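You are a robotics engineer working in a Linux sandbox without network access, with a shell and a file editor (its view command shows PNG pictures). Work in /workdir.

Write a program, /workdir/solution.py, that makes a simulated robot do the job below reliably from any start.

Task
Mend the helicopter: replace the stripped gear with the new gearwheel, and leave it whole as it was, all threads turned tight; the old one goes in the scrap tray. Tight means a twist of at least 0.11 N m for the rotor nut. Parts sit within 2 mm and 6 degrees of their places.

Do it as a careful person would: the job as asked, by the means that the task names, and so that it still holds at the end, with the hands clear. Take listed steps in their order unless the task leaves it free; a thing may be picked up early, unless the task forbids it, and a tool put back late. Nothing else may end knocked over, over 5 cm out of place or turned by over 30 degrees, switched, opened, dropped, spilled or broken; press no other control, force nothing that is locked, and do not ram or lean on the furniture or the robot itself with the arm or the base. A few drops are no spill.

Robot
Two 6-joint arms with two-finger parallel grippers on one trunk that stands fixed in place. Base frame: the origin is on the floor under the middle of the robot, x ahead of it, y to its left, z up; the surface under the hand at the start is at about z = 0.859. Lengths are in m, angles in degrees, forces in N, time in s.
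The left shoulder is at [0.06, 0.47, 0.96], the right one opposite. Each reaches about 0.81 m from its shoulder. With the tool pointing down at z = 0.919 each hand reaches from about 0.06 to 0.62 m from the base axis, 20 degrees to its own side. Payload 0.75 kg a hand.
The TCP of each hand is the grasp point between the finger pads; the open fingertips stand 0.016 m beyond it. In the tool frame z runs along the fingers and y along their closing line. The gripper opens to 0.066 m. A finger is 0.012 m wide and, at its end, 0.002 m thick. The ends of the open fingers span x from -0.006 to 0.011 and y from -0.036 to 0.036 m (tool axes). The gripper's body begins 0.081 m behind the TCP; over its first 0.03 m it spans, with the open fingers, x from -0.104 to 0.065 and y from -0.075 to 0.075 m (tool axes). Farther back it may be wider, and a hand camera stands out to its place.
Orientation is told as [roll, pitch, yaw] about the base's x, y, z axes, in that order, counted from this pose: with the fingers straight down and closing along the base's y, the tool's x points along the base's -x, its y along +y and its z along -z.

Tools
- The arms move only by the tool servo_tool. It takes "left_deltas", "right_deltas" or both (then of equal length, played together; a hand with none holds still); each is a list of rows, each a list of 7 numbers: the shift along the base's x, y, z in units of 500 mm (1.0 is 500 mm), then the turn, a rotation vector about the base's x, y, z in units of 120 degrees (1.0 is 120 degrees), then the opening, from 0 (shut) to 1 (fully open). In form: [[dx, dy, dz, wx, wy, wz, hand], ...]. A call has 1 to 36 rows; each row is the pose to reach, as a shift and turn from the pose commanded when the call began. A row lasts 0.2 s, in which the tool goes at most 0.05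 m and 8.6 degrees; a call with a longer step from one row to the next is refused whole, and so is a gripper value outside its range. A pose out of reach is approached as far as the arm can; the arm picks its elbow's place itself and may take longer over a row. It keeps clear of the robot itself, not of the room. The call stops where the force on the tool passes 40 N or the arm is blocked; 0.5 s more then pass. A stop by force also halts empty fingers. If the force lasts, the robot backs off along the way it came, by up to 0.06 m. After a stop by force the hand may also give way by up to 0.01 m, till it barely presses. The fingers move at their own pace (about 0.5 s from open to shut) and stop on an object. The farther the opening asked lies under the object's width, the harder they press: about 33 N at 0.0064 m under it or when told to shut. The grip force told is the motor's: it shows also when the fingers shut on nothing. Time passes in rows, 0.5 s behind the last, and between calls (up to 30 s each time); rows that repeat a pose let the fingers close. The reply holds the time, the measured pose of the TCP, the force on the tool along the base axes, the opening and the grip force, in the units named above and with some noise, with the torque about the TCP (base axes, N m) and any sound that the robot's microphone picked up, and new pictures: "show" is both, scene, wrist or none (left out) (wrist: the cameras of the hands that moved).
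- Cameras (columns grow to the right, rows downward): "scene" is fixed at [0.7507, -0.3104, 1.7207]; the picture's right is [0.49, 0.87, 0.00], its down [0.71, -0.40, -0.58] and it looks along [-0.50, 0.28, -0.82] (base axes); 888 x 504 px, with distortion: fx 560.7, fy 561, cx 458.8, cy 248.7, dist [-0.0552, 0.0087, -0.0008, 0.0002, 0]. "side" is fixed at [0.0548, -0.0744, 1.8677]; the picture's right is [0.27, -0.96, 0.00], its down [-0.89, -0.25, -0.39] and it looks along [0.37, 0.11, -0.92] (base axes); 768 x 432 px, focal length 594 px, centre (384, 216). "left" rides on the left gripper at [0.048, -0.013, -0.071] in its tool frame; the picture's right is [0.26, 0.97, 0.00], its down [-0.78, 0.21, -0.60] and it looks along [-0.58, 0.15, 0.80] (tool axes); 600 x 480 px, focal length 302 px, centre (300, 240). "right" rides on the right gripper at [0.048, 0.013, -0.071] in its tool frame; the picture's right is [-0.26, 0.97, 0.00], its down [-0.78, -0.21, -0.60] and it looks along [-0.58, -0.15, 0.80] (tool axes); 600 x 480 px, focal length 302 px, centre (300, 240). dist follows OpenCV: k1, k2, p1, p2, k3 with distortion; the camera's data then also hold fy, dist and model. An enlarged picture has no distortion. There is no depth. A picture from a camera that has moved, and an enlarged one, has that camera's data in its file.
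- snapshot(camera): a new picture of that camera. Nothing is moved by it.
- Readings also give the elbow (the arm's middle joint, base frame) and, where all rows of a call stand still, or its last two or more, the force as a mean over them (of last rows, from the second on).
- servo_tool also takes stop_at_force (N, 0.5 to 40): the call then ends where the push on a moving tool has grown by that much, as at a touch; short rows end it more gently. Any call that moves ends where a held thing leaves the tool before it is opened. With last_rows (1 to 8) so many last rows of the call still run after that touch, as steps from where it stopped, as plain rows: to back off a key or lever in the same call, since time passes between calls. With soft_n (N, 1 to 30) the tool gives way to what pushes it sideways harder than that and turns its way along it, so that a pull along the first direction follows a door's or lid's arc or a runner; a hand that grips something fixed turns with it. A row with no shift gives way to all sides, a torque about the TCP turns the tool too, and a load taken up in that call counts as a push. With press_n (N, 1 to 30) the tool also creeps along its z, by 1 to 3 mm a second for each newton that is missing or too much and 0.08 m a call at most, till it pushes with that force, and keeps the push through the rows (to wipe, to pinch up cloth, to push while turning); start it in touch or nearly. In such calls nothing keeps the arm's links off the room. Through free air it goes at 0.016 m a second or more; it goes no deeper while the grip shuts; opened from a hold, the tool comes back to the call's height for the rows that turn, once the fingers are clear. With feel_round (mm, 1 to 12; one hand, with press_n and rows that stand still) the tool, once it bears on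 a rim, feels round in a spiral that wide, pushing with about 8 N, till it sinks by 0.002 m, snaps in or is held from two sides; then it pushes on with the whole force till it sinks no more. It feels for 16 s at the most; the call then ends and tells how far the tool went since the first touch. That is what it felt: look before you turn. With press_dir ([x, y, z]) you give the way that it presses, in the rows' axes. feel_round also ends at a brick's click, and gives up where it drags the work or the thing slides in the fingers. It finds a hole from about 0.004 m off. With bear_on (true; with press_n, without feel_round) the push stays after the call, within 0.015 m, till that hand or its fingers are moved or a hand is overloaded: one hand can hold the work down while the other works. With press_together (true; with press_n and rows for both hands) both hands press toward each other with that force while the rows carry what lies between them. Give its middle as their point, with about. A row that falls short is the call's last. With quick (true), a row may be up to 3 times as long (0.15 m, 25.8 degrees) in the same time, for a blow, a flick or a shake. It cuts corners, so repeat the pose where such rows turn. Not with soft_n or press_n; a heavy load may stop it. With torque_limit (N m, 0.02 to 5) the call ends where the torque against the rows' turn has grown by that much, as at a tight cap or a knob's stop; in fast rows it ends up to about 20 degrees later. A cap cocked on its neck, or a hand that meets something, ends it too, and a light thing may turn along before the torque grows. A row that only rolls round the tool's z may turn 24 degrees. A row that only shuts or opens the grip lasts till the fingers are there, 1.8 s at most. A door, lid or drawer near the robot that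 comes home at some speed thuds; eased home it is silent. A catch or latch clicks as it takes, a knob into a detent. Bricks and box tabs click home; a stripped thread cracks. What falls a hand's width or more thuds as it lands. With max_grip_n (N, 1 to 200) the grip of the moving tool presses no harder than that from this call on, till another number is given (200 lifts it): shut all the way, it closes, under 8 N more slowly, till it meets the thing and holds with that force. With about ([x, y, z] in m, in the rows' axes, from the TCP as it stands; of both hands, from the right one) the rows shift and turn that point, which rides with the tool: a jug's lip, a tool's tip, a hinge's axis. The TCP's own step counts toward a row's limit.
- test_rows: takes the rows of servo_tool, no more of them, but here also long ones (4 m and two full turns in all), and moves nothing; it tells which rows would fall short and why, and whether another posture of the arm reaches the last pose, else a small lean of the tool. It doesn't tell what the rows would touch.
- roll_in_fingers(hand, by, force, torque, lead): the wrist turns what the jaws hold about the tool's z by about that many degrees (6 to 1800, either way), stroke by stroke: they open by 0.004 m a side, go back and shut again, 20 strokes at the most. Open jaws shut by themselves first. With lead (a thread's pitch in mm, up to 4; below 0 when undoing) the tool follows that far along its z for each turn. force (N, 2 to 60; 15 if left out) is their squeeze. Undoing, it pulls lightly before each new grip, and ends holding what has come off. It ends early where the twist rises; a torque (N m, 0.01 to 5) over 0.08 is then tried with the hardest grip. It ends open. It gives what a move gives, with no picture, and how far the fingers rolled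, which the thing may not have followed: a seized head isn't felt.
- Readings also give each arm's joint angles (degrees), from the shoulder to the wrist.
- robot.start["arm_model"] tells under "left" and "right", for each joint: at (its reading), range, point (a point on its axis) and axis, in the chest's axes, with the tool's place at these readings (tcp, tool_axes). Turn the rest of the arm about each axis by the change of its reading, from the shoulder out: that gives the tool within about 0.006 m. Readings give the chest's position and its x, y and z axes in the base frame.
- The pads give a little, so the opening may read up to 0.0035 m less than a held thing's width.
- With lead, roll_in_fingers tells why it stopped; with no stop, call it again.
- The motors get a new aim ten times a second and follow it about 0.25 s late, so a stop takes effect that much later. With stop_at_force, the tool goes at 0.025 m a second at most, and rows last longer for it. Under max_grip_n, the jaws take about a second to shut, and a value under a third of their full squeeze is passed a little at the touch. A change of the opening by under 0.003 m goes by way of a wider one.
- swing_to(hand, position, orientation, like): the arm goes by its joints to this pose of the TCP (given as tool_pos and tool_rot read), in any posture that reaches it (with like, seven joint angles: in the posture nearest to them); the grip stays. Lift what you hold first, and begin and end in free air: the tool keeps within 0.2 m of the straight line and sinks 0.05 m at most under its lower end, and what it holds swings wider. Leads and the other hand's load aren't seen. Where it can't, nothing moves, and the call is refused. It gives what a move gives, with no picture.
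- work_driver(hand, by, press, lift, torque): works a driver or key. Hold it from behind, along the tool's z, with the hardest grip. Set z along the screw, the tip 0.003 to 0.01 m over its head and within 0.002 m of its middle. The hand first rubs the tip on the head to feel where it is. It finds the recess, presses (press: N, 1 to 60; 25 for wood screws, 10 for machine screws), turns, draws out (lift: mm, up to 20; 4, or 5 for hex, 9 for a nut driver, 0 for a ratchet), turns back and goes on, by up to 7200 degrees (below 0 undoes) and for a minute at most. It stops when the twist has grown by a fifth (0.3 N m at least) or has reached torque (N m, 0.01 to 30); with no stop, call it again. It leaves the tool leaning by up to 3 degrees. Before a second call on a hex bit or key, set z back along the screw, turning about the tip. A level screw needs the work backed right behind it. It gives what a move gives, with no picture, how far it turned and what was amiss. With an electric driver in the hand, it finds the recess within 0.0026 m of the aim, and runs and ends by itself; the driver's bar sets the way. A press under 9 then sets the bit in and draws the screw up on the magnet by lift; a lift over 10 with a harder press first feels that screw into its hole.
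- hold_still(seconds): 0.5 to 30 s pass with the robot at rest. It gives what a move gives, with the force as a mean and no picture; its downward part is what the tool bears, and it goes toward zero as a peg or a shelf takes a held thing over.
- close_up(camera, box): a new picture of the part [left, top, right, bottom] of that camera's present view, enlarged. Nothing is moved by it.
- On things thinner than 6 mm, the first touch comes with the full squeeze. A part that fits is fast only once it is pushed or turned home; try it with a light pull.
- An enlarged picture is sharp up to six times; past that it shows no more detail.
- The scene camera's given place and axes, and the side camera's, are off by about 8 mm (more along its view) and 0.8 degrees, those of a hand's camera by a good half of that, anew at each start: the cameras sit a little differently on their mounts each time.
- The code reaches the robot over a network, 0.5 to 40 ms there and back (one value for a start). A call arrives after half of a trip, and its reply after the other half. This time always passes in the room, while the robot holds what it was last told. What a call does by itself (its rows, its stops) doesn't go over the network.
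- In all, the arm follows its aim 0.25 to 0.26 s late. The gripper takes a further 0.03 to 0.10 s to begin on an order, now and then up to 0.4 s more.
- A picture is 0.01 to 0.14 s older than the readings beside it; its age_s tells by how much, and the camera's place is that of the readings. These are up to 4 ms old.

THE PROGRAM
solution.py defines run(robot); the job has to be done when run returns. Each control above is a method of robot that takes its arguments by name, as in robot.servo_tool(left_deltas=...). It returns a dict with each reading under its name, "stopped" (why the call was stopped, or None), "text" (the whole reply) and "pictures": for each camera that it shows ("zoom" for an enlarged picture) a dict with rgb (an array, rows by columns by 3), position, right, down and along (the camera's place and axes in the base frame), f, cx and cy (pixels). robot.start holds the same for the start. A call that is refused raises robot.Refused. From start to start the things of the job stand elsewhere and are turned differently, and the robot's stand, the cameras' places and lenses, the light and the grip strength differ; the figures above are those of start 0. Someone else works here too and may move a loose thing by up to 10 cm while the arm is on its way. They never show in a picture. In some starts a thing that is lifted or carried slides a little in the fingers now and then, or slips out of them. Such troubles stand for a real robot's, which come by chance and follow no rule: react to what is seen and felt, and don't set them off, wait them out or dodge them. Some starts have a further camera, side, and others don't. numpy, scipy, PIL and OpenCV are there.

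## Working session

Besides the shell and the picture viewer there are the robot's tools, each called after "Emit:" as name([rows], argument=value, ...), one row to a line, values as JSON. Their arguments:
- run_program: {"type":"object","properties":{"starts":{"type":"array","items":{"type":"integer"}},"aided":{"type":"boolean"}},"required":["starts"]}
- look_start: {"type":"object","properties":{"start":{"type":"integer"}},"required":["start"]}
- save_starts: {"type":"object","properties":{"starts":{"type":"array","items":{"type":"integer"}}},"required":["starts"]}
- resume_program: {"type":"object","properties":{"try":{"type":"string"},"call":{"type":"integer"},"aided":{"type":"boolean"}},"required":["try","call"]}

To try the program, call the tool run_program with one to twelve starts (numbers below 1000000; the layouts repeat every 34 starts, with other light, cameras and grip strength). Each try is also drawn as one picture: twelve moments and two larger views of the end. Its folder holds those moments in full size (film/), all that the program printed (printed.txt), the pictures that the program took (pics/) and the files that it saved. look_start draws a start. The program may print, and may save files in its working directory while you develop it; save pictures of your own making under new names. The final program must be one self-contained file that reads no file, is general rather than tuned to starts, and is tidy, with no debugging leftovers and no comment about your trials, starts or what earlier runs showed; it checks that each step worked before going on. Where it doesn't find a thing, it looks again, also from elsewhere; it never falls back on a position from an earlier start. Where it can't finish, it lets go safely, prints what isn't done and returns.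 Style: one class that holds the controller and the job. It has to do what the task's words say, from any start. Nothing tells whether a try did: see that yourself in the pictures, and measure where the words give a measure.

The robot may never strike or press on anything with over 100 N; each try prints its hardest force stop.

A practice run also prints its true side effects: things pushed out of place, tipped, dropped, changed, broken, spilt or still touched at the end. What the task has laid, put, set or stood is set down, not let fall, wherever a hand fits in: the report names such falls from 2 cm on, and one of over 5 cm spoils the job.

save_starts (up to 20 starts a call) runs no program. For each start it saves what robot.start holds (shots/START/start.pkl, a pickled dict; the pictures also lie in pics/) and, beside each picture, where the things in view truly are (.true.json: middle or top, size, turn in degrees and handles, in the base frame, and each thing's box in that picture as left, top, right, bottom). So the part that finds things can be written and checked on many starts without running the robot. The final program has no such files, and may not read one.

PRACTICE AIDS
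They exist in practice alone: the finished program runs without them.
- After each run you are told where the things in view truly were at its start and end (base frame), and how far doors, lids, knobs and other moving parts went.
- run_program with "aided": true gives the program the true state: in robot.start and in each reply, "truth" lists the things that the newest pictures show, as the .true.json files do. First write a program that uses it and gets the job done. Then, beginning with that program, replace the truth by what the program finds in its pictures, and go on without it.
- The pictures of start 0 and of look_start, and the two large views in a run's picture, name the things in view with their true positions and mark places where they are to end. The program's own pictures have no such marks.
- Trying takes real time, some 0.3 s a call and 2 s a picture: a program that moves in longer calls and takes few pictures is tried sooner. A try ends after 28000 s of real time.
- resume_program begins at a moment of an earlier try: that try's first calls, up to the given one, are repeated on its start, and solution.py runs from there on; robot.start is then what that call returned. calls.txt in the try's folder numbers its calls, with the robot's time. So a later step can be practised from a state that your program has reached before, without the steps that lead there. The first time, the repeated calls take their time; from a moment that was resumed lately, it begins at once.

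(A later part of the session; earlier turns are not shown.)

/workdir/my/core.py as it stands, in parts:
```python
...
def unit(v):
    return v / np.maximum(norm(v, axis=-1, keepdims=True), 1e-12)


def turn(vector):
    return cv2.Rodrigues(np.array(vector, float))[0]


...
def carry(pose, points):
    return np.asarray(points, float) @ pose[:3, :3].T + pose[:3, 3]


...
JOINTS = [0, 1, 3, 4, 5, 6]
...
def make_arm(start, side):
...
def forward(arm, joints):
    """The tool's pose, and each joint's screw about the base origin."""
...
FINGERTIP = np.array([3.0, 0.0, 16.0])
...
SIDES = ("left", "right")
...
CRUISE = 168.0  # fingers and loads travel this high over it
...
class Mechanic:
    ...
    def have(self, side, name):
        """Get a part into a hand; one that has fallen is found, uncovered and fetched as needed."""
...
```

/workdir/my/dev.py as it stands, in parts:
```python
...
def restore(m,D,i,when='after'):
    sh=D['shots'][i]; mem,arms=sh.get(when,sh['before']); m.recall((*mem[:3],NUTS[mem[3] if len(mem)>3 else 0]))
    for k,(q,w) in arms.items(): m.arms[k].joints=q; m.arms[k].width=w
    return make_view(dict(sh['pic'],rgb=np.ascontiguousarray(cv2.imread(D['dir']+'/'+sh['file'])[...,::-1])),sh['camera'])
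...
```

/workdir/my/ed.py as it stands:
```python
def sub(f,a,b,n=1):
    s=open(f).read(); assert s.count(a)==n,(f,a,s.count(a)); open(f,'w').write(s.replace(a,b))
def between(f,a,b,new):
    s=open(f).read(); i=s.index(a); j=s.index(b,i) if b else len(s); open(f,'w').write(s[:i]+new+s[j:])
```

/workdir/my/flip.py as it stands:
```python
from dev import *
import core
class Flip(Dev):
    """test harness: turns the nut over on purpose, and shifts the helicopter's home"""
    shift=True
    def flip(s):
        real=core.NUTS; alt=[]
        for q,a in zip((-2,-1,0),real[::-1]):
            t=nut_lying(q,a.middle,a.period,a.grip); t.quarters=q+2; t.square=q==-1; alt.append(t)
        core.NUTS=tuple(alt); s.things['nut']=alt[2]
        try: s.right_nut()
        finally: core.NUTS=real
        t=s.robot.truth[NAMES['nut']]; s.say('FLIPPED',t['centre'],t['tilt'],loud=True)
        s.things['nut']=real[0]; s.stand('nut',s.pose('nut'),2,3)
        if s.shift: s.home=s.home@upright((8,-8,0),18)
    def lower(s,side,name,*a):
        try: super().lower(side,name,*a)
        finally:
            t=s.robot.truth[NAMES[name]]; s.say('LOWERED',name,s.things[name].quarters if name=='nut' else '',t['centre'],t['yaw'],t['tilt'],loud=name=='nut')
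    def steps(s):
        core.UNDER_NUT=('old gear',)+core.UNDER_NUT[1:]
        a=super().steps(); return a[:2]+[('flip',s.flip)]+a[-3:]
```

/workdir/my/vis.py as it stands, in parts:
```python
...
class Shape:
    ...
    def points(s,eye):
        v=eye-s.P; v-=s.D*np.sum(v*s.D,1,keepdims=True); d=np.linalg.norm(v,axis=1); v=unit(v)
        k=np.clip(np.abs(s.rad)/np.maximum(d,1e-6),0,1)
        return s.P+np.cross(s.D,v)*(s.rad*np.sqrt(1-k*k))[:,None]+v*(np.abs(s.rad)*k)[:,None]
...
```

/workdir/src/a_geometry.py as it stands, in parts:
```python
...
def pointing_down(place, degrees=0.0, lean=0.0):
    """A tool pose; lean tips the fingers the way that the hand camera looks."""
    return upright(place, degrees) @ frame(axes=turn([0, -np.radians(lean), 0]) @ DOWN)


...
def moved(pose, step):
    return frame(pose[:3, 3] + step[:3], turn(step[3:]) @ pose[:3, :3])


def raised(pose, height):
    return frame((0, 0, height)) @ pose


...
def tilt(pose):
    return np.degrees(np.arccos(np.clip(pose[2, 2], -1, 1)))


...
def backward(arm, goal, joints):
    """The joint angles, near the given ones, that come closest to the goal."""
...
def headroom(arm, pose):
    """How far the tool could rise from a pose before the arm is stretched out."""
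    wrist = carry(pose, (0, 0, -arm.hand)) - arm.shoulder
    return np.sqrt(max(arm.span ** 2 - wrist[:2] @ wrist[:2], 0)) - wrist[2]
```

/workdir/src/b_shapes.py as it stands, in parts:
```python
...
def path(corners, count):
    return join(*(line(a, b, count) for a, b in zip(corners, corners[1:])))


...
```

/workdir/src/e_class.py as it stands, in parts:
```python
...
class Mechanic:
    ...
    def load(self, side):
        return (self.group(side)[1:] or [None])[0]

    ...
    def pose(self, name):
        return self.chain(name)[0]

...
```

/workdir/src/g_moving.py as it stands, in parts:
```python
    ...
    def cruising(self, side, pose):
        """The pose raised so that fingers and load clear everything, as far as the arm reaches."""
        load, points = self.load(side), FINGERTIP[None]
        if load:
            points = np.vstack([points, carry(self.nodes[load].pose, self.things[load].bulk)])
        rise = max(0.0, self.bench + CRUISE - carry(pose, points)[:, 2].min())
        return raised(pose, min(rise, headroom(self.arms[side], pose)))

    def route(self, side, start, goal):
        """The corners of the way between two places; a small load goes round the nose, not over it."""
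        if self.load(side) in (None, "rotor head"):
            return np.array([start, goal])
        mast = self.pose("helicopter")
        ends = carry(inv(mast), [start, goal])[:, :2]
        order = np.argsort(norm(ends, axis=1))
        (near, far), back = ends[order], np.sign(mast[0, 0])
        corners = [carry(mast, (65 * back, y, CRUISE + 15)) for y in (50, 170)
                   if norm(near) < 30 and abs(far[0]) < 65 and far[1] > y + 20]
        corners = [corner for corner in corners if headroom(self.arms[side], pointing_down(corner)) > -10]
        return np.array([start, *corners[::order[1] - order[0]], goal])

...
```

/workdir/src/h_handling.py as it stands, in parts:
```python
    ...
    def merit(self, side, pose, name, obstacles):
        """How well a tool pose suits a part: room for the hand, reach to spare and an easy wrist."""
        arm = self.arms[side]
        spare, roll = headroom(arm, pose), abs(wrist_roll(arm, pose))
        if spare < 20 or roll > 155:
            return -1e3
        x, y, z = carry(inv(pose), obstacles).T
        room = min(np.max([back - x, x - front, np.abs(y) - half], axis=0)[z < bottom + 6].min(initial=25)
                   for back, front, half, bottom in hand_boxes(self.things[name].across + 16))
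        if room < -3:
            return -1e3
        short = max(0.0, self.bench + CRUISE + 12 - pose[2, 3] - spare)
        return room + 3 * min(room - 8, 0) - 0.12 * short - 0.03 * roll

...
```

```bash
cd /workdir; python3 - <<'E'
import pickle,numpy as np
for d,a,b in (('029_start2',166,182),('029_start31',171,205)):
  D=pickle.load(open(f'/workdir/runs/{d}/dev.pkl','rb'))
  for n,name,k,r in D['log'][a:b]:
    if 'left_joint angles' in r: print(n,name,len(k.get('left_deltas',[])),r['left_joint angles'],r['left_tool_pos'],r['left_tool_rot'],r['stopped'])
  if d=='029_start2': print(D['log'][170][3]['text'])
E
sed -n '/STEP flip/,$p' runs/029_start31/trace.txt | cut -c1-190 | head -120
```

```text
167 servo_tool 9 [8.2, 4.4, 0.0, 112.2, -1.7, 63.4, 137.2] [0.4078, 0.425, 0.92] [-1.1, -1.1, 128.2] None
169 servo_tool 4 [8.2, 4.4, 0.0, 112.2, -1.7, 63.4, 137.2] [0.408, 0.425, 0.9204] [-1.1, -1.1, 128.2] None
170 servo_tool 24 [10.4, 19.9, 0.0, 68.0, 10.8, 110.1, 33.1] [0.4435, 0.3643, 1.0463] [0.5, 20.8, 20.7] None
171 servo_tool 15 [17.1, 32.2, 0.0, 50.3, 1.2, 125.5, 3.7] [0.4548, 0.3446, 1.0447] [0.7, 28.1, -13.6] None
172 hold_still 0 [17.1, 32.2, 0.0, 50.3, 1.1, 125.6, 3.7] [0.4548, 0.3446, 1.0449] [0.7, 28.1, -13.6] None
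173 servo_tool 4 [17.2, 32.3, 0.0, 50.2, 1.0, 125.6, 3.7] [0.455, 0.3447, 1.045] [0.8, 28.0, -13.6] None
174 swing_to 0 [17.2, 32.8, 0.0, 50.2, 1.0, 125.5, 3.6] [0.4556, 0.3447, 1.0412] [0.9, 28.4, -13.6] None
175 servo_tool 36 [17.2, 32.9, 0.0, 50.1, 1.0, 125.6, 3.6] [0.4555, 0.3448, 1.0409] [0.9, 28.6, -13.6] None
176 hold_still 0 [17.2, 32.9, 0.0, 50.1, 1.0, 125.6, 3.6] [0.4557, 0.3447, 1.0411] [0.9, 28.5, -13.6] None
177 servo_tool 4 [17.2, 32.9, 0.0, 50.0, 1.0, 125.6, 3.6] [0.4558, 0.3447, 1.0413] [0.9, 28.5, -13.6] None
178 swing_to 0 [17.2, 33.2, 0.0, 50.1, 1.0, 125.5, 3.6] [0.4567, 0.3446, 1.0383] [0.9, 28.8, -13.6] None
179 servo_tool 36 [17.2, 33.3, 0.0, 50.3, 0.9, 125.5, 3.6] [0.456, 0.345, 1.037] [1.1, 29.1, -13.5] None
180 hold_still 0 [17.2, 33.3, 0.0, 50.3, 0.9, 125.5, 3.7] [0.4561, 0.345, 1.037] [1.1, 29.1, -13.5] None
181 servo_tool 5 [17.2, 33.3, 0.0, 50.3, 0.9, 125.4, 4.0] [0.4565, 0.3449, 1.0366] [1.2, 28.9, -13.2] None
182 swing_to 0 [17.2, 33.8, 0.0, 50.3, 0.9, 125.4, 4.0] [0.4572, 0.3446, 1.0331] [1.3, 29.4, -13.2] None
clock: 290.7
left_tool_pos: [0.4548, 0.3446, 1.0447]
left_tool_rot: [0.7, 28.1, -13.6]
left_wrist_force: [-12.3, 4.6, -4.9]
left_wrist_torque: [-0.06, -0.11, 0.06]
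left_width: 0.041
left_grip_force: 0.0
left_joint angles: [17.1, 32.2, 0.0, 50.3, 1.2, 125.5, 3.7]
left_elbow: [0.2629, 0.4099, 1.1804]
left hand out of reach, approached as far as the arm can: row 6 (row 6: joint 5 at its end (1 is at the shoulder); short by 0.005 m and 6.0 degrees)
right_tool_pos: [0.2961, -0.5802, 1.1434]
right_tool_rot: [-0.1, 1.0, -25.2]
right_wrist_force: [-1.0, -0.7, -0.1]
right_wrist_torque: [-0.02, -0.02, 0.04]
right_width: 0.0658
right_grip_force: 0.2
right_joint angles: [-25.0, -16.0, 0.0, 90.9, -0.1, 106.2, 0.1]
right_elbow: [0.0365, -0.4579, 1.2674]
left joints allow a turn about the tool's z of: [170.0, -170.0]
chest position: [0.0001, -0.0001, 0.96]
chest axes: [[1.0, 0.0, 0.0], [0.0, 1.0, 0.0], [0.0, 0.0, 1.0]]
172 servo_tool 4 [-15.5, 24.9, 0.0, 81.7, 1.5, 74.0, -45.0] [0.5103, 0.5899, 0.9215] [-1.4, -0.7, -29.0] None
173 servo_tool 24 [-34.6, 34.8, 0.0, 45.2, 22.8, 119.1, 52.2] [0.4671, 0.6686, 1.0488] [-0.3, 28.6, 78.9] None
174 servo_tool 9 [-45.7, 23.2, 0.0, 68.8, 37.7, 98.9, 76.6] [0.4515, 0.6981, 1.0468] [0.8, 39.0, 120.2] None
176 servo_tool 36 [-31.9, 27.3, 0.0, 91.2, 42.2, 70.1, 70.8] [0.5063, 0.599, 0.9013] [1.6, 39.1, 121.3] None
177 servo_tool 1 [-31.9, 27.3, 0.0, 91.3, 42.2, 70.1, 70.8] [0.5062, 0.5989, 0.9011] [1.6, 39.1, 121.3] None
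179 servo_tool 13 [-32.1, 28.8, 0.0, 92.2, 43.0, 68.4, 68.7] [0.506, 0.6007, 0.8855] [1.3, 39.4, 121.2] None
180 servo_tool 3 [-32.1, 28.8, 0.0, 92.2, 43.1, 68.3, 68.7] [0.5061, 0.6008, 0.8854] [1.3, 39.4, 121.2] None
181 servo_tool 4 [-32.1, 28.7, 0.0, 92.1, 42.7, 68.5, 68.7] [0.5053, 0.601, 0.8857] [1.4, 39.1, 121.1] None
182 servo_tool 11 [-32.1, 26.1, 0.0, 90.3, 41.2, 71.9, 71.9] [0.5049, 0.6018, 0.9148] [1.3, 38.8, 120.7] None
183 servo_tool 15 [-0.5, 39.4, 0.0, 69.6, -34.3, 94.6, 124.9] [0.5104, 0.5862, 0.9059] [0.9, -41.2, 120.6] None
185 servo_tool 15 [-0.2, 41.5, 0.0, 70.2, -35.1, 93.5, 126.3] [0.51, 0.5859, 0.8869] [1.5, -42.6, 120.0] None
186 servo_tool 3 [-0.2, 41.5, 0.0, 70.2, -35.1, 93.5, 126.3] [0.51, 0.5858, 0.8868] [1.5, -42.6, 120.0] None
187 servo_tool 4 [-0.2, 41.5, 0.0, 70.2, -34.9, 93.5, 126.3] [0.5101, 0.5854, 0.8865] [1.5, -42.5, 120.0] None
188 servo_tool 9 [-0.2, 38.8, 0.0, 68.0, -35.1, 97.3, 123.5] [0.5104, 0.5851, 0.9218] [1.3, -42.2, 120.1] None
190 servo_tool 4 [-0.2, 38.8, 0.0, 67.9, -35.1, 97.3, 123.5] [0.5106, 0.5851, 0.9223] [1.2, -42.2, 120.2] None
191 servo_tool 27 [-45.5, 23.2, 0.0, 69.4, 37.9, 99.2, 76.4] [0.4505, 0.6947, 1.0451] [1.6, 39.4, 120.3] None
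193 servo_tool 36 [-31.9, 27.4, 0.0, 90.7, 42.2, 70.6, 70.4] [0.5075, 0.5999, 0.903] [1.2, 39.3, 120.5] None
195 servo_tool 15 [-32.0, 28.9, 0.0, 92.3, 43.7, 68.1, 68.6] [0.5079, 0.5991, 0.8855] [1.2, 39.9, 121.5] None
196 servo_tool 3 [-32.0, 28.9, 0.0, 92.3, 43.6, 68.2, 68.6] [0.5075, 0.5991, 0.8857] [1.3, 39.8, 121.4] None
197 servo_tool 4 [-32.0, 28.9, 0.0, 92.1, 43.5, 68.3, 68.6] [0.5075, 0.5996, 0.886] [1.2, 39.7, 121.3] None
198 servo_tool 11 [-32.0, 26.2, 0.0, 89.9, 42.0, 71.8, 72.1] [0.508, 0.6009, 0.9169] [1.1, 39.4, 121.1] None
199 servo_tool 15 [-0.8, 39.6, 0.0, 71.0, -34.1, 93.0, 125.2] [0.5084, 0.5878, 0.8964] [1.4, -41.0, 120.0] None
201 servo_tool 15 [-0.3, 40.9, 0.0, 71.7, -35.0, 91.8, 126.8] [0.5093, 0.5872, 0.8842] [0.6, -42.0, 120.3] None
202 servo_tool 3 [-0.3, 40.9, 0.0, 71.6, -35.0, 91.9, 126.8] [0.5093, 0.5871, 0.8843] [0.6, -42.0, 120.3] None
203 servo_tool 4 [-0.3, 40.9, 0.0, 71.6, -35.0, 91.8, 126.8] [0.5098, 0.5869, 0.8845] [0.5, -41.9, 120.4] None
204 servo_tool 9 [-0.3, 38.3, 0.0, 68.7, -35.0, 96.0, 124.0] [0.5113, 0.5862, 0.9212] [0.2, -41.6, 120.7] None
162 STEP flip  t=271
162 spot ('left', 'nut') [ 12. 372.] -151
166   see#28 nut/2 in left True [0.54] [ 0.5  0.4 18.9] h 120.5 t 179.4 [0.511, 0.592, 0.888] -19.0 1
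167   push miss [ 0.7 -0.5  1. ] foot [ 12.5 371.9  -2. ] h -150.3 tip [ 10.12 372.86   0.84] yaw -30.6 tilt 0.4 F [3.2, 1.3, 8.2] Tz 0.05 w 25.2 g 6.3 
171   see#29 nut/2 in None True [0.67] [513.6 588.5 867.5] h -151.1 t 0.0 [0.51, 0.59, 0.874] -19.0 0
171 LOWERED nut 2 [0.51, 0.59, 0.874] -19.0 0
175   see#30 nut/2 in None True [0.77] [514.  588.1 867.5] h -151.1 t 0.0 [0.51, 0.59, 0.874] -19.0 0
178   see#31 nut/2 in None True [0.55] [513.8 588.4 867.7] h -151.1 t 0.0 [0.51, 0.59, 0.874] -19.0 0
179   settle 0 [-0.8 -0.5 -0.8]
181   shut tip [ 11.24 371.68   5.26] yaw 118.8 tilt 37.8 F [-4.3, -2.3, -0.4] Tz 0.04 w 25.5 g 7.2 
182   push miss [-0.3  0.9 -0.9] foot [ 17.4 361.1  37.5] h -163.3 tip [ 10.86 372.64  34.31] yaw 118.6 tilt 37.5 F [-0.3, 0.0, -3.5] Tz -0.02 w 25.5 g 7.2 
184   see#32 nut/1 in left True [0.45, 0.45] [15.1  0.2 21.4] h -89.8 t 126.9 [0.509, 0.591, 0.895] 18.0 80
185   push miss [-0.9 -0.4 -1.6] foot [ 12.1 370.1  -4.4] h -150.0 tip [  9.8  374.63   7.83] yaw 119.2 tilt 43.2 F [-6.2, 0.1, 2.6] Tz -0.05 w 23.4 g 6.8 
189   see#33 nut/1 in None True [0.68] [512.9 586.9 867.6] h -151.3 t 0.0 [0.51, 0.59, 0.88] 29.0 90
189 LOWERED nut 1 [0.51, 0.59, 0.88] 29.0 90
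192   see#34 nut/1 in None True [0.49] [514.1 586.3 867.7] h -151.5 t 0.0 [0.51, 0.59, 0.88] 29.0 90
194   see#35 nut/1 in None True [0.56] [514.6 586.3 867.7] h -150.9 t 0.0 [0.51, 0.59, 0.88] 29.0 90
195   settle 0 [ 0.5  0.3 -0.8]
197   shut tip [ 13.69 370.55   6.33] yaw 119.0 tilt 38.2 F [-1.3, -0.9, 0.7] Tz -0.03 w 23.7 g 6.4 
198   push miss [0.6 1.4 0.9] foot [ 16.7 367.8  43.1] h -163.7 tip [ 14.22 372.03  37.19] yaw 119.0 tilt 37.9 F [0.1, 0.3, -5.4] Tz 0.0 w 23.7 g 6.9 
200   see#36 nut/0 in left True [0.56] [10.8  0.4 14.5] h -90.2 t 127.5 [0.51, 0.588, 0.888] 97.0 170
201   push miss [ 0.7 -1.8  5.3] foot [ 13.2 370.2   2.4] h -150.4 tip [ 10.22 376.21   6.52] yaw 118.8 tilt 42.6 F [2.4, -1.3, 9.7] Tz 0.01 w 23.7 g 6.2 
205   see#37 nut/0 in None True [0.59] [513.8 586.8 868.2] h -151.3 t 0.0 [0.511, 0.587, 0.874] 97.0 180
205 LOWERED nut 0 [0.511, 0.587, 0.874] 97.0 180
205 FLIPPED [0.511, 0.587, 0.874] 180
205 STEP start_nut  t=370
205 grip ('left', 'nut', False) (10, 0)
209   see#38 nut/2 in None True [0.83] [514.5 586.3 871.7] h -151.3 t 0.0 [0.511, 0.587, 0.874] 97.0 180
211   see#39 nut/2 in None True [0.55] [515.9 586.5 870.9] h -151.3 t 0.0 [0.511, 0.587, 0.874] 97.0 180
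212   settle 0 [0.1 0.6 0.9]
214   shut tip [ 11.49 370.42   4.77] yaw 9.9 tilt 0.3 F [-1.0, 0.6, -0.1] Tz 0.0 w 25.2 g 8.5 
215   push miss [-0.4 -0.5  1. ] foot [ 14.3 370.5  11.9] h -150.3 tip [ 11.09 369.9   13.78] yaw 10.1 tilt 0.2 F [-0.3, -0.1, -4.2] Tz -0.01 w 25.2 g 8.3 
216   push miss [ 0.1 -0.2  0.9] foot [ 14.9 370.9  30.9] h -150.5 tip [ 11.66 370.26  32.81] yaw 9.8 tilt 0.2 F [-0.3, -0.1, -3.8] Tz 0.06 w 25.2 g 8.2 
218   see#40 nut/2 in left True [0.55] [-0.2  0.3 18.1] h 161.2 t 179.9 [0.511, 0.588, 0.903] 97.0 180
219 spot ('left', 'nut') [ 12. 372.] -151
222   see#42 nut/2 in left True [0.53] [-0.5  0.4 18.6] h 161.2 t 179.6 [0.508, 0.591, 0.885] 97.0 179
223   push miss [0.9 1.4 4.4] foot [ 13.1 373.9   1.4] h -149.6 tip [  9.64 372.82   4.03] yaw 10.7 tilt 0.4 F [-1.7, 0.5, 8.5] Tz -0.11 w 25.2 g 8.6 
227   see#43 nut/2 in None True [0.61] [513.1 589.8 868.3] h -150.5 t 0.0 [0.508, 0.59, 0.874] 97.0 180
227 LOWERED nut 2 [0.508, 0.59, 0.874] 97.0 180
231   see#44 nut/2 in None True [0.6] [512.8 589.5 868.3] h -150.5 t 0.0 [0.508, 0.59, 0.874] 97.0 180
233   see#45 nut/2 in None True [0.61] [512.1 589.3 868.5] h -150.5 t 0.0 [0.508, 0.59, 0.874] 97.0 180
234   settle 0 [ 0.5 -0.3  0.8]
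236   shut tip [ 11.58 373.32   6.34] yaw 119.1 tilt 37.8 F [-3.6, -1.8, 0.6] Tz 0.0 w 23.7 g 6.8 
237   push miss [-1.7  0.1  1.4] foot [ 16.3 362.3  36. ] h -175.4 tip [  9.87 373.46  37.7 ] yaw 118.9 tilt 37.5 F [0.9, -0.6, -3.8] Tz 0.01 w 23.7 g 7.2 
239   see#46 nut/1 in left True [0.48] [12.   0.4 25.4] h -90.7 t 127.1 [0.512, 0.586, 0.894] 51.0 100
240   push miss [-0.2  0.4  3.1] foot [ 13.  371.1   0.3] h -150.3 tip [ 13.19 371.38  13.25] yaw 118.6 tilt 43.0 F [0.9, 0.0, 6.5] Tz 0.05 w 23.7 g 7.0 
244   see#47 nut/1 in None True [0.58] [514.  587.9 868. ] h -150.9 t 0.0 [0.512, 0.586, 0.88] 29.0 90
244 LOWERED nut 1 [0.512, 0.586, 0.88] 29.0 90
247   see#48 nut/1 in None True [0.66] [514.9 587.5 868.1] h -150.9 t 0.0 [0.512, 0.586, 0.88] 29.0 90
250   see#49 nut/1 in None True [0.6] [514.9 587.1 868.1] h -151.5 t 0.0 [0.512, 0.586, 0.88] 29.0 90
251   settle 0 [0.4 0.4 0.2]
253   shut tip [ 15.52 372.33   7.79] yaw 118.5 tilt 37.8 F [1.2, 0.6, -0.1] Tz 0.07 w 23.8 g 6.6 
254   push miss [-0.2  0.2  1.8] foot [ 20.  364.2  44.6] h 156.6 tip [ 15.3  372.56  39.59] yaw 118.6 tilt 37.7 F [-0.3, -0.3, -4.9] Tz 0.02 w 23.8 g 6.7 
256   see#50 nut/0 in left True [0.54] [13.7  0.4 18.1] h -90.3 t 128.0 [0.51, 0.587, 0.887] -38.0 10
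257   push miss [ 1.2 -1.6  3.5] foot [ 14.1 369.5   0.7] h -150.1 tip [ 11.05 375.36   9.46] yaw 119.0 tilt 41.9 F [1.2, -1.4, 7.3] Tz 0.02 w 23.8 g 6.5 
261   see#51 nut/0 in None True [0.69] [514.7 586.  868.3] h -151.0 t 0.0 [0.511, 0.586, 0.874] -38.0 0
261 LOWERED nut 0 [0.511, 0.586, 0.874] -38.0 0
261 grip ('left', 'nut', False) (10, 0)
265   see#52 nut/0 in None True [0.84] [514.9 586.  868.3] h -151.0 t 0.0 [0.511, 0.586, 0.874] -38.0 0
267   see#53 nut/0 in None True [0.69] [515.8 586.2 868.3] h -151.0 t 0.0 [0.511, 0.586, 0.874] -38.0 0
268   settle 0 [ 0.5 -0.7 -0.8]
270   shut tip [ 12.68 369.16   2.52] yaw 9.8 tilt 0.2 F [1.7, -0.1, 0.2] Tz 0.01 w 25.4 g 7.0 
271   push miss [-0.6 -0.2  1.5] foot [ 14.3 369.4   9.8] h -150.2 tip [ 12.14 368.99  12.03] yaw 9.8 tilt 0.3 F [-0.3, -0.5, -4.4] Tz 0.01 w 25.4 g 6.7 
272   push miss [-0.4  0.1  1. ] foot [ 14.4 369.7  31. ] h -150.2 tip [ 12.3  369.27  33.26] yaw 9.8 tilt 0.3 F [0.1, 0.4, -4.2] Tz 0.01 w 25.4 g 7.3 
274   see#54 nut/0 in left True [0.63] [ 0.9  0.1 18.5] h 160.8 t 179.4 [0.511, 0.586, 0.906] -38.0 0
275 spot ('left', 'nut', False) [-85. 236.] -151
278   see#56 nut/0 in left True [0.63] [ 0.9  0.2 18.6] h 160.8 t 179.6 [0.409, 0.453, 0.89] -39.0 0
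279   push miss [-0.3  0.8  2.6] foot [-85.4 236.9  -0.4] h -149.8 tip [-87.41 236.27   2.14] yaw 10.2 tilt 0.6 F [-0.6, -0.5, 10.7] Tz -0.11 w 25.4 g 7.2 
283   see#57 nut/0 in None True [0.76] [412.6 455.1 868. ] h -150.6 t 0.0 [0.408, 0.455, 0.874] -38.0 0
283 LOWERED nut 0 [0.408, 0.455, 0.874] -38.0 0
283 grip ('left', 'rotor head', False) (-90, 0)
286   see#58 helicopter in None True [0.49] [496.2 217.3 868.5] h -0.8 t 0.0 [0.495, 0.141, 0.938] -90.0 0
286   see#58 rotor head in helicopter True [0.63] [  0.   -0.1 102.3] h 0.1 t 0.3 [0.496, 0.219, 0.985] -90.0 0
288   see#59 helicopter in None True [0.49] [496.3 217.4 868.5] h -0.7 t 0.0 [0.495, 0.141, 0.938] -90.0 0
288   see#59 rotor head in helicopter True [0.66] [  0.   -0.1 102.2] h 0.0 t 0.3 [0.496, 0.219, 0.985] -90.0 0
290   settle 1 [0.1 0.2 0.9]
292   shut tip [ -0.35   0.63 117.18] yaw -90.6 tilt 0.5 F [-3.8, 3.1, 0.4] Tz 0.01 w 17.1 g 22.3 
293   push miss [-0.7  0.4 -1.4] foot [ -1.4   0.4 108.8] h 0.1 tip [ -1.16   1.08 123.77] yaw -90.5 tilt 0.8 F [-11.9, 5.3, -5.4] Tz 0.05 w 17.1 g 22.5 
294   push miss [-1.1  0.3 -2.5] foot [ -1.7   0.2 146.6] h 0.1 tip [ -1.52   0.95 161.54] yaw -90.5 tilt 0.8 F [-10.0, 5.9, -5.3] Tz 0.04 w 17.1 g 22.4 
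296   see#60 rotor head in left True [0.67] [ 2.5 -0.2 30.8] h -89.9 t 179.7 [0.494, 0.219, 1.03] -90.0 1
296   see#60 helicopter in None True [0.46, 0.46] [494.6 217.7 868.4] h -1.3 t 0.0 [0.493, 0.142, 0.938] -91.0 0
297 spot ('left', 'rotor head', False) [-25. 335.] 179
301   see#62 rotor head in left True [0.32, 0.65] [ 2.5 -0.1 35.7] h -89.9 t 179.7 [0.473, 0.557, 0.891] 88.0 1
302   push miss [0.9 0.3 1.6] foot [-24.3 335.2  -1.8] h -179.9 tip [-24.4  334.85  17.83] yaw 88.9 tilt 0.2 F [0.8, 1.9, 6.1] Tz -0.06 w 17.5 g 5.8 
306   see#63 rotor head in None True [0.64] [477.4 553.5 868.1] h 178.5 t 0.0 [0.474, 0.555, 0.883] 89.0 0
306 LOWERED rotor head  [0.474, 0.555, 0.883] 89.0 0
306 grip ('left', 'swashplate', False) (-90, 0)
310   see#64 helicopter in None True [0.45, 0.45] [494.5 217.8 868.4] h -1.2 t 0.1 [0.493, 0.142, 0.938] -91.0 0
310   see#64 swashplate in helicopter True [0.48] [ 0.1 -0.  84.1] h 0.2 t 0.3 [0.494, 0.219, 0.961] -91.0 0
312   see#65 helicopter in None True [0.47, 0.47] [494.9 217.7 868.4] h -1.2 t 0.1 [0.493, 0.142, 0.938] -91.0 0
312   see#65 swashplate in helicopter True [0.47, 0.47, 0.47] [ 0.1 -0.1 84.1] h 0.6 t 0.3 [0.494, 0.219, 0.961] -91.0 0
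325   settle 12 [0.9 0.4 1.1]
327   shut tip [ 1.2   0.39 88.7 ] yaw -90.6 tilt 0.2 F [-0.5, 0.8, 0.7] Tz 0.04 w 32.9 g 22.8 
328   push miss [-0.4 -0.2  2.2] foot [ 0.8 -0.2 94.3] h 0.6 tip [ 0.77  0.2  98.89] yaw -90.6 tilt 0.1 F [-1.1, 0.8, -4.0] Tz 0.02 w 32.9 g 23.5 
329   push miss [ 0.1  0.  -1.8] foot [  1.4   0.  147.2] h 0.6 tip [  1.39   0.45 151.79] yaw -90.5 tilt 0.2 F [-11.7, 6.6, -6.3] Tz -0.03 w 32.9 g 23.2 
331   see#66 swashplate in left True [0.55] [ 2.6 -0.  21.1] h -90.5 t 179.5 [0.496, 0.219, 1.024] -90.0 0
331   see#66 helicopter in None True [0.46, 0.46] [495.3 217.4 868.4] h -1.2 t 0.1 [0.494, 0.142, 0.938] -91.0 0
332 spot ('left', 'swashplate', False) [-84. 127.] 89
335   see#68 swashplate in left True [0.49] [ 2.5 -0.  20.8] h -90.0 t 179.6 [0.409, 0.347, 0.888] -1.0 0
336   push miss [0.2 0.7 2.6] foot [-84.1 127.5  -0.8] h 90.2 tip [-84.56 127.54   4.02] yaw -1.1 tilt 0.3 F [-0.7, -0.1, 7.1] Tz -0.11 w 33.9 g 6.6 
340   see#69 swashplate in None True [0.56] [414.  346.8 868.1] h 89.2 t 0.0 [0.412, 0.349, 0.877] -1.0 0
340 LOWERED swashplate  [0.412, 0.349, 0.877] -1.0 0
340 grip ('left', 'bridge', False) (-90, 0)
343   see#70 helicopter in None True [0.46, 0.46] [495.8 217.4 868.3] h -1.2 t 0.1 [0.494, 0.142, 0.938] -91.0 0
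343   see#70 bridge in helicopter True [0.58] [ 0.  -0.1 70.3] h 0.0 t 0.1 [0.495, 0.219, 0.945] -91.0 0
345   see#71 helicopter in None True [0.46, 0.46] [495.9 217.2 868.3] h -1.1 t 0.1 [0.494, 0.142, 0.938] -91.0 0
345   see#71 bridge in helicopter True [0.45, 0.44, 0.45] [ 0.  -0.1 71.1] h -0.0 t 0.2 [0.495, 0.219, 0.945] -91.0 0
346   settle 0 [-0.4 -0.6 -1.3]
348   shut tip [ 0.09 -0.19 71.66] yaw -91.2 tilt 0.2 F [5.9, -3.3, -0.3] Tz -0.04 w 19.5 g 33.8 
349   push miss [-0.6  0.8  0.1] tip [ 9.37 -3.26 71.42] yaw -72.6 tilt 0.1 F [-8.4, 5.1, -0.7] Tz -0.2 w 19.5 g 33.0 
353   see#72 helicopter in None True [0.49] [504.8 214.7 868. ] h 17.0 t 0.0 [0.527, 0.143, 0.938] -73.0 0
353 grip ('left', 'swashplate', False) (-90, 0)
356   see#73 swashplate in None True [0.52] [413.7 346.3 868.1] h 89.1 t 0.0 [0.412, 0.349, 0.877] -1.0 0
358   see#74 swashplate in None True [0.54] [414.1 346.8 868.1] h 89.0 t 0.0 [0.412, 0.349, 0.877] -1.0 0
359   settle 0 [ 0.3  0.4 -0.8]
361   shut tip [-48.28 153.44   2.72] yaw -0.9 tilt 0.5 F [-0.9, 0.2, 0.2] Tz -0.08 w 33.4 g 6.7 
362   push miss [-1.   0.1  0.6] foot [-48.9 153.7   8.6] h 72.1 tip [-49.2  153.76  11.34] yaw -0.9 tilt 0.4 F [0.2, -0.2, -4.9] Tz -0.01 w 33.4 g 7.0 
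363   push miss [ 0.8 -0.2  1.7] foot [-47.3 152.9  31.6] h 72.1 tip [-47.55 153.    34.38] yaw -0.9 tilt 0.4 F [0.5, -0.4, -4.8] Tz 0.0 w 33.4 g 7.1 
365   see#75 swashplate in left True [0.53] [ 2.4 -0.  18.6] h -89.8 t 179.4 [0.413, 0.349, 0.909] -1.0 0
368   see#77 swashplate in left True [0.47, 0.48] [ 2.4 -0.1 18.7] h -90.1 t 179.5 [0.503, 0.216, 1.043] -73.0 0
```

```bash
cd /workdir/my; cat > t3.py <<'E'
from dev import *
D=pickle.load(open('/workdir/runs/029_start31/dev.pkl','rb')); a=make_arm(D['start'],'left')
print(a.points,a.axes,np.degrees(a.at),a.span,a.hand)
sh,el,wr=a.points[[1,2,4]]; up,fore=norm(el-sh),norm(wr-el); print(up,fore,np.degrees(np.arccos(unit(wr-el)@a.axes[3])))
def bend(pose):
    reach=carry(pose,(0,0,-a.hand))-a.shoulder; d=min(norm(reach),a.span)
    dip=np.arccos((d*d+fore**2-up**2)/(2*d*fore))
    f=turn(unit(np.cross((0,0,1),reach))*dip)@unit(reach)
    return np.degrees(np.arccos(f@pose[:3,2]))
o=[]
for n,name,k,r in D['log']:
    if 'left_joint angles' in r:
        q=np.radians(r['left_joint angles'])[JOINTS]; o.append((np.degrees(q[4]),bend(forward(a,q)[0])))
o=np.array(o); print(o[::40], (o[:,1]-o[:,0]).min(),(o[:,1]-o[:,0]).max(),o[:,0].max())
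import glob
for d in sorted(glob.glob('/workdir/runs/02[128]_start*')):
    D=pickle.load(open(d+'/dev.pkl','rb')); print(d[-8:],[max(r[s+'_joint angles'][5] for n,name,k,r in D['log'] if s+'_joint angles' in r) for s in SIDES],end='; ')
E
python3 t3.py
```

```text
[[  60.1  470.   912. ]
 [  60.1  470.   960. ]
 [  84.9  441.7 1263.5]
 [ 212.1  296.4 1315.6]
 [ 275.7  223.7 1341.6]
 [ 274.3  225.2 1236.8]] [[ 0.    0.   -1.  ]
 [ 0.75  0.66  0.  ]
 [ 0.75  0.66  0.  ]
 [-0.64  0.73 -0.26]
 [ 0.75  0.66 -0.  ]
 [ 0.01 -0.01  1.  ]] [ 48.8   -4.15  79.08   0.03 106.22  48.61] 599.2062730467835 199.7379783616524
305.82377278426213 300.0470796391793 179.9916413801412
[[106.3  106.28]
 [ 97.1   97.07]
 [ 98.4   98.47]
 [ 97.2   97.27]
 [ 68.3   68.29]
 [ 69.1   69.09]
 [ 66.3   66.3 ]
 [ 93.7   93.67]
 [104.2  104.17]
 [102.8  102.87]
 [ 98.4   98.47]
 [100.1  100.14]
 [ 99.9   99.97]
 [103.8  103.75]] -1.3135877283562962 0.08292322733204571 119.1
start101 [111.7, 108.3]; start102 [111.0, 107.0]; start103 [113.8, 106.8]; start104 [111.3, 106.3]; start105 [111.8, 106.3]; start106 [111.7, 106.4]; start107 [111.1, 107.7]; start108 [109.0, 106.7]; start109 [112.1, 106.2]; start110 [113.5, 108.0]; start111 [112.2, 109.2]; start112 [111.1, 106.8]; 2_start0 [111.2, 106.2]; start101 [111.9, 109.0]; start105 [111.8, 110.1]; start109 [112.4, 109.7]; start110 [113.1, 107.9]; start111 [112.6, 109.2]; start205 [113.4, 108.5]; start206 [112.2, 106.3]; start208 [118.0, 106.6]; start209 [111.9, 107.9]; start212 [113.4, 107.7]; 
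```

```bash
cd /workdir; grep -H "SLIP" runs/*/trace.txt | cut -c6-200; grep -H "slipped" runs/02[6-7]*/printed.txt; grep -H -B1 "held thing" runs/0{14,15,16,17,18,19,20,21}*/trace.txt | cut -c6-170 | head -40
```

```text
022_start0/trace.txt:197 SLIP swashplate g 8.1 height 30 on mast [-92.  89.] moved (tool x,y) [ 71. -23.] ([0.278, 0.179, 0.859], 0)
022_start109/trace.txt:400 SLIP swashplate g 8.4 height 31 on mast [-61. 191.] moved (tool x,y) [ 2. -5.] ([0.363, 0.311, 0.877], 0)
022_start109/trace.txt:418 SLIP swashplate g 4.8 height 167 on mast [-63. 192.] moved (tool x,y) [  1. -17.] ([0.349, 0.31, 0.877], 0)
024_start23/trace.txt:145 SLIP nut g 6.6 height 165 on mast [ 23. 120.] moved (tool x,y) [63. -3.] ([0.495, 0.192, 0.875], 2)
028_start205/trace.txt:281 SLIP old gear g 6.8 height 168 on mast [ -88. -113.] moved (tool x,y) [  9. -12.] ([0.314, -0.013, 0.876], 0)
028_start205/trace.txt:374 SLIP bridge g 8.4 height 167 on mast [-85. 135.] moved (tool x,y) [  3. -39.] ([0.27, 0.251, 0.875], 0)
028_start205/trace.txt:429 SLIP swashplate g 6.4 height 166 on mast [-15. 185.] moved (tool x,y) [  3. -18.] ([0.361, 0.302, 0.877], 0)
028_start208/trace.txt:422 SLIP nut g 7.0 height 32 on mast [ 60. 252.] moved (tool x,y) [ 4. -4.] ([0.508, 0.514, 0.874], 0)
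029_start9/trace.txt:151 SLIP nut g 7.3 height 169 on mast [ 61. 156.] moved (tool x,y) [ 62. -70.] ([0.416, 0.142, 0.88], 90)
runs/027_start204/printed.txt:Trying again: the swashplate slipped out of the fingers.
runs/027_start205/printed.txt:Trying again: the nut slipped out of the fingers.
runs/027_start208/printed.txt:Trying again: the bridge slipped out of the fingers.
014_start31/trace.txt-179 spot ('left', 'swashplate') [-80. 129.] 91
014_start31/trace.txt:181 STOPPED stopped in row 6 (left hand): the held thing left the tool; the commanded pose is now the measured one

016_start19/trace.txt-164 foot [  0.43  -0.31 136.75] 0.973928827332785
016_start19/trace.txt:167 STOPPED stopped in row 2 (left hand): the held thing left the tool; the commanded pose is now the measured one

016_start32/trace.txt-178 foot [ -0.2    0.06 138.34] 0.46545233923690016
016_start32/trace.txt:180 STOPPED stopped in row 6 (left hand): the held thing left the tool; the commanded pose is now the measured one

020_start0/trace.txt-284   push miss [-0.2 -0.6 -0.4] foot [-90.8 155.3   6.5] h -2.6 tip [-91.31 155.61  15.46] yaw -29.3 tilt 0.4 F [0.0, -0.2, -4.7] Tz -0.09 w 17
020_start0/trace.txt:285 STOPPED stopped in row 8 (left hand): the held thing left the tool; the commanded pose is now the measured one

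020_start0/trace.txt-395   see#98 rotor head in left True [0.72] [ 3.3  0.  28.5] h -89.8 t 179.9 [0.442, 0.468, 0.914] 89.0 0
020_start0/trace.txt:397 STOPPED stopped in row 11 (left hand): the held thing left the tool; the commanded pose is now the measured one

021_start101/trace.txt-295   see#76 bridge in left True [0.56] [ 3.2  0.1 17.5] h -89.8 t 179.7 [0.292, 0.212, 0.904] -90.0 0
021_start101/trace.txt:297 STOPPED stopped in row 11 (left hand): the held thing left the tool; the commanded pose is now the measured one

021_start105/trace.txt-170 spot ('left', 'rotor head') [ 27. 333.] 5
021_start105/trace.txt:171 STOPPED stopped in row 8 (left hand): the held thing left the tool; the commanded pose is now the measured one
```

```bash
cd /workdir; python3 - <<'E'
import sys; sys.path.insert(0,'my')
from ed import *
f='src/a_geometry.py'
s=open(f).read()
s+='''

def overbend(arm, pose):
    """The turn that a tool pose needs so that the wrist does not bend to its stop."""
    reach = carry(pose, (0, 0, -arm.hand)) - arm.shoulder
    forearm = turn(unit(np.cross((0, 0, 1), reach)) * np.arccos(min(norm(reach) / arm.span, 1))) @ unit(reach)
    excess = np.arccos(forearm @ pose[:3, 2]) - np.radians(121)
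    return np.r_[0, 0, 0, unit(np.cross(pose[:3, 2], forearm)) * max(excess, 0)]
'''
open(f,'w').write(s)
f='src/g_moving.py'
between(f,'        load, points = self.load(side), FINGERTIP[None]','    def route(','''        arm, load, points = self.arms[side], self.load(side), FINGERTIP[None]
        if load:
            points = np.vstack([points, carry(self.nodes[load].pose, self.things[load].bulk)])
        for _ in range(3):
            pose = moved(pose, overbend(arm, pose))
            rise = max(0.0, self.bench + CRUISE - carry(pose, points)[:, 2].min())
            pose = raised(pose, min(rise, headroom(arm, pose)))
        return pose

''')
f='src/h_handling.py'
sub(f,'if spare < 20 or roll > 155:','if spare < 20 or roll > 155 or overbend(arm, raised(pose, 35)).any():')
sub('my/flip.py',"        real=core.NUTS; alt=[]\n","        s.have('left','nut')\n        if s.things['nut'].quarters: return\n        real=core.NUTS; alt=[]\n")
E
head -3 src/b_shapes.py | cat -A | head -3; bash my/build.sh; cd my; cat > t4.py <<'E'
from dev import *
m,D=load('/workdir/runs/029_start2'); restore(m,D,29); a=m.arms['left']
for r in (250,350,450):
  for lean in (0,20,38):
    p=pointing_down((60+r,470,890),0,lean); c=m.cruising('left',p); q=backward(a,c,np.radians([0,10,90,0,90,0]))
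    print(r,lean,np.degrees(overbend(a,raised(p,35))[3:]).round(),c[2,3].round(),round(180-tilt(c)),np.degrees(q).round())
E
python3 t4.py
```

```text
$
# ---------------------------------------------------------------- shapes$
$
250 0 [ 0. -0.  0.] 1052.0 0 [ -0. -21. 113.   0.  88.  -0.]
250 20 [ 0. -0.  0.] 1052.0 20 [ -0. -34. 124.   0.  70.  -0.]
250 38 [ 0. -0.  0.] 1050.0 38 [ -0. -46. 136.   0.  51.  -0.]
350 0 [ 0. -0.  0.] 1052.0 0 [-0. -2. 94.  0. 88. -0.]
350 20 [ 0. -0.  0.] 1052.0 20 [ -0. -14. 109.   0.  65.  -0.]
350 38 [ 0. -0.  0.] 1050.0 38 [ -0. -24. 124.   0.  42.  -0.]
450 0 [ 0. -0.  0.] 1052.0 0 [-0. 18. 67. -0. 95. -0.]
450 20 [ 0. -0.  0.] 1052.0 20 [-0.  4. 89.  0. 67. -0.]
450 38 [ 0. -0.  0.] 1050.0 38 [ -0.  -5. 106.   0.  41.  -0.]
```

```bash
cd /workdir/my; sed -i 's/(0,20,38)/(-10,-20,-38)/' t4.py; python3 t4.py
```

```text
250 -10 [ 0. -0. -0.] 1051.0 10 [ -0. -14. 107.  -0.  97.  -0.]
250 -20 [ 0. -0. -0.] 1050.0 20 [ -0.  -8. 103.  -0. 105.  -0.]
250 -38 [ 0. -0. -0.] 1047.0 38 [ -0.   3.  96.  -0. 118.  -0.]
350 -10 [ 0. -0. -0.] 1051.0 10 [-0.  5. 86. -0. 99. -0.]
350 -20 [ 0. -0. -0.] 1050.0 20 [ -0.  12.  79.  -0. 109.  -0.]
350 -38 [ 0. -0. -0.] 1048.0 31 [ -0.  19.  73.  -0. 120.  -0.]
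450 -10 [ 0. -0. -0.] 1051.0 10 [ -0.  27.  54.  -0. 109.  -0.]
450 -20 [ 0. -0. -0.] 1051.0 14 [ -0.  30.  49.  -0. 115.  -0.]
450 -38 [ 0. -7. -0.] 1051.0 13 [ -0.  30.  50.  -0. 114.  -0.]
```

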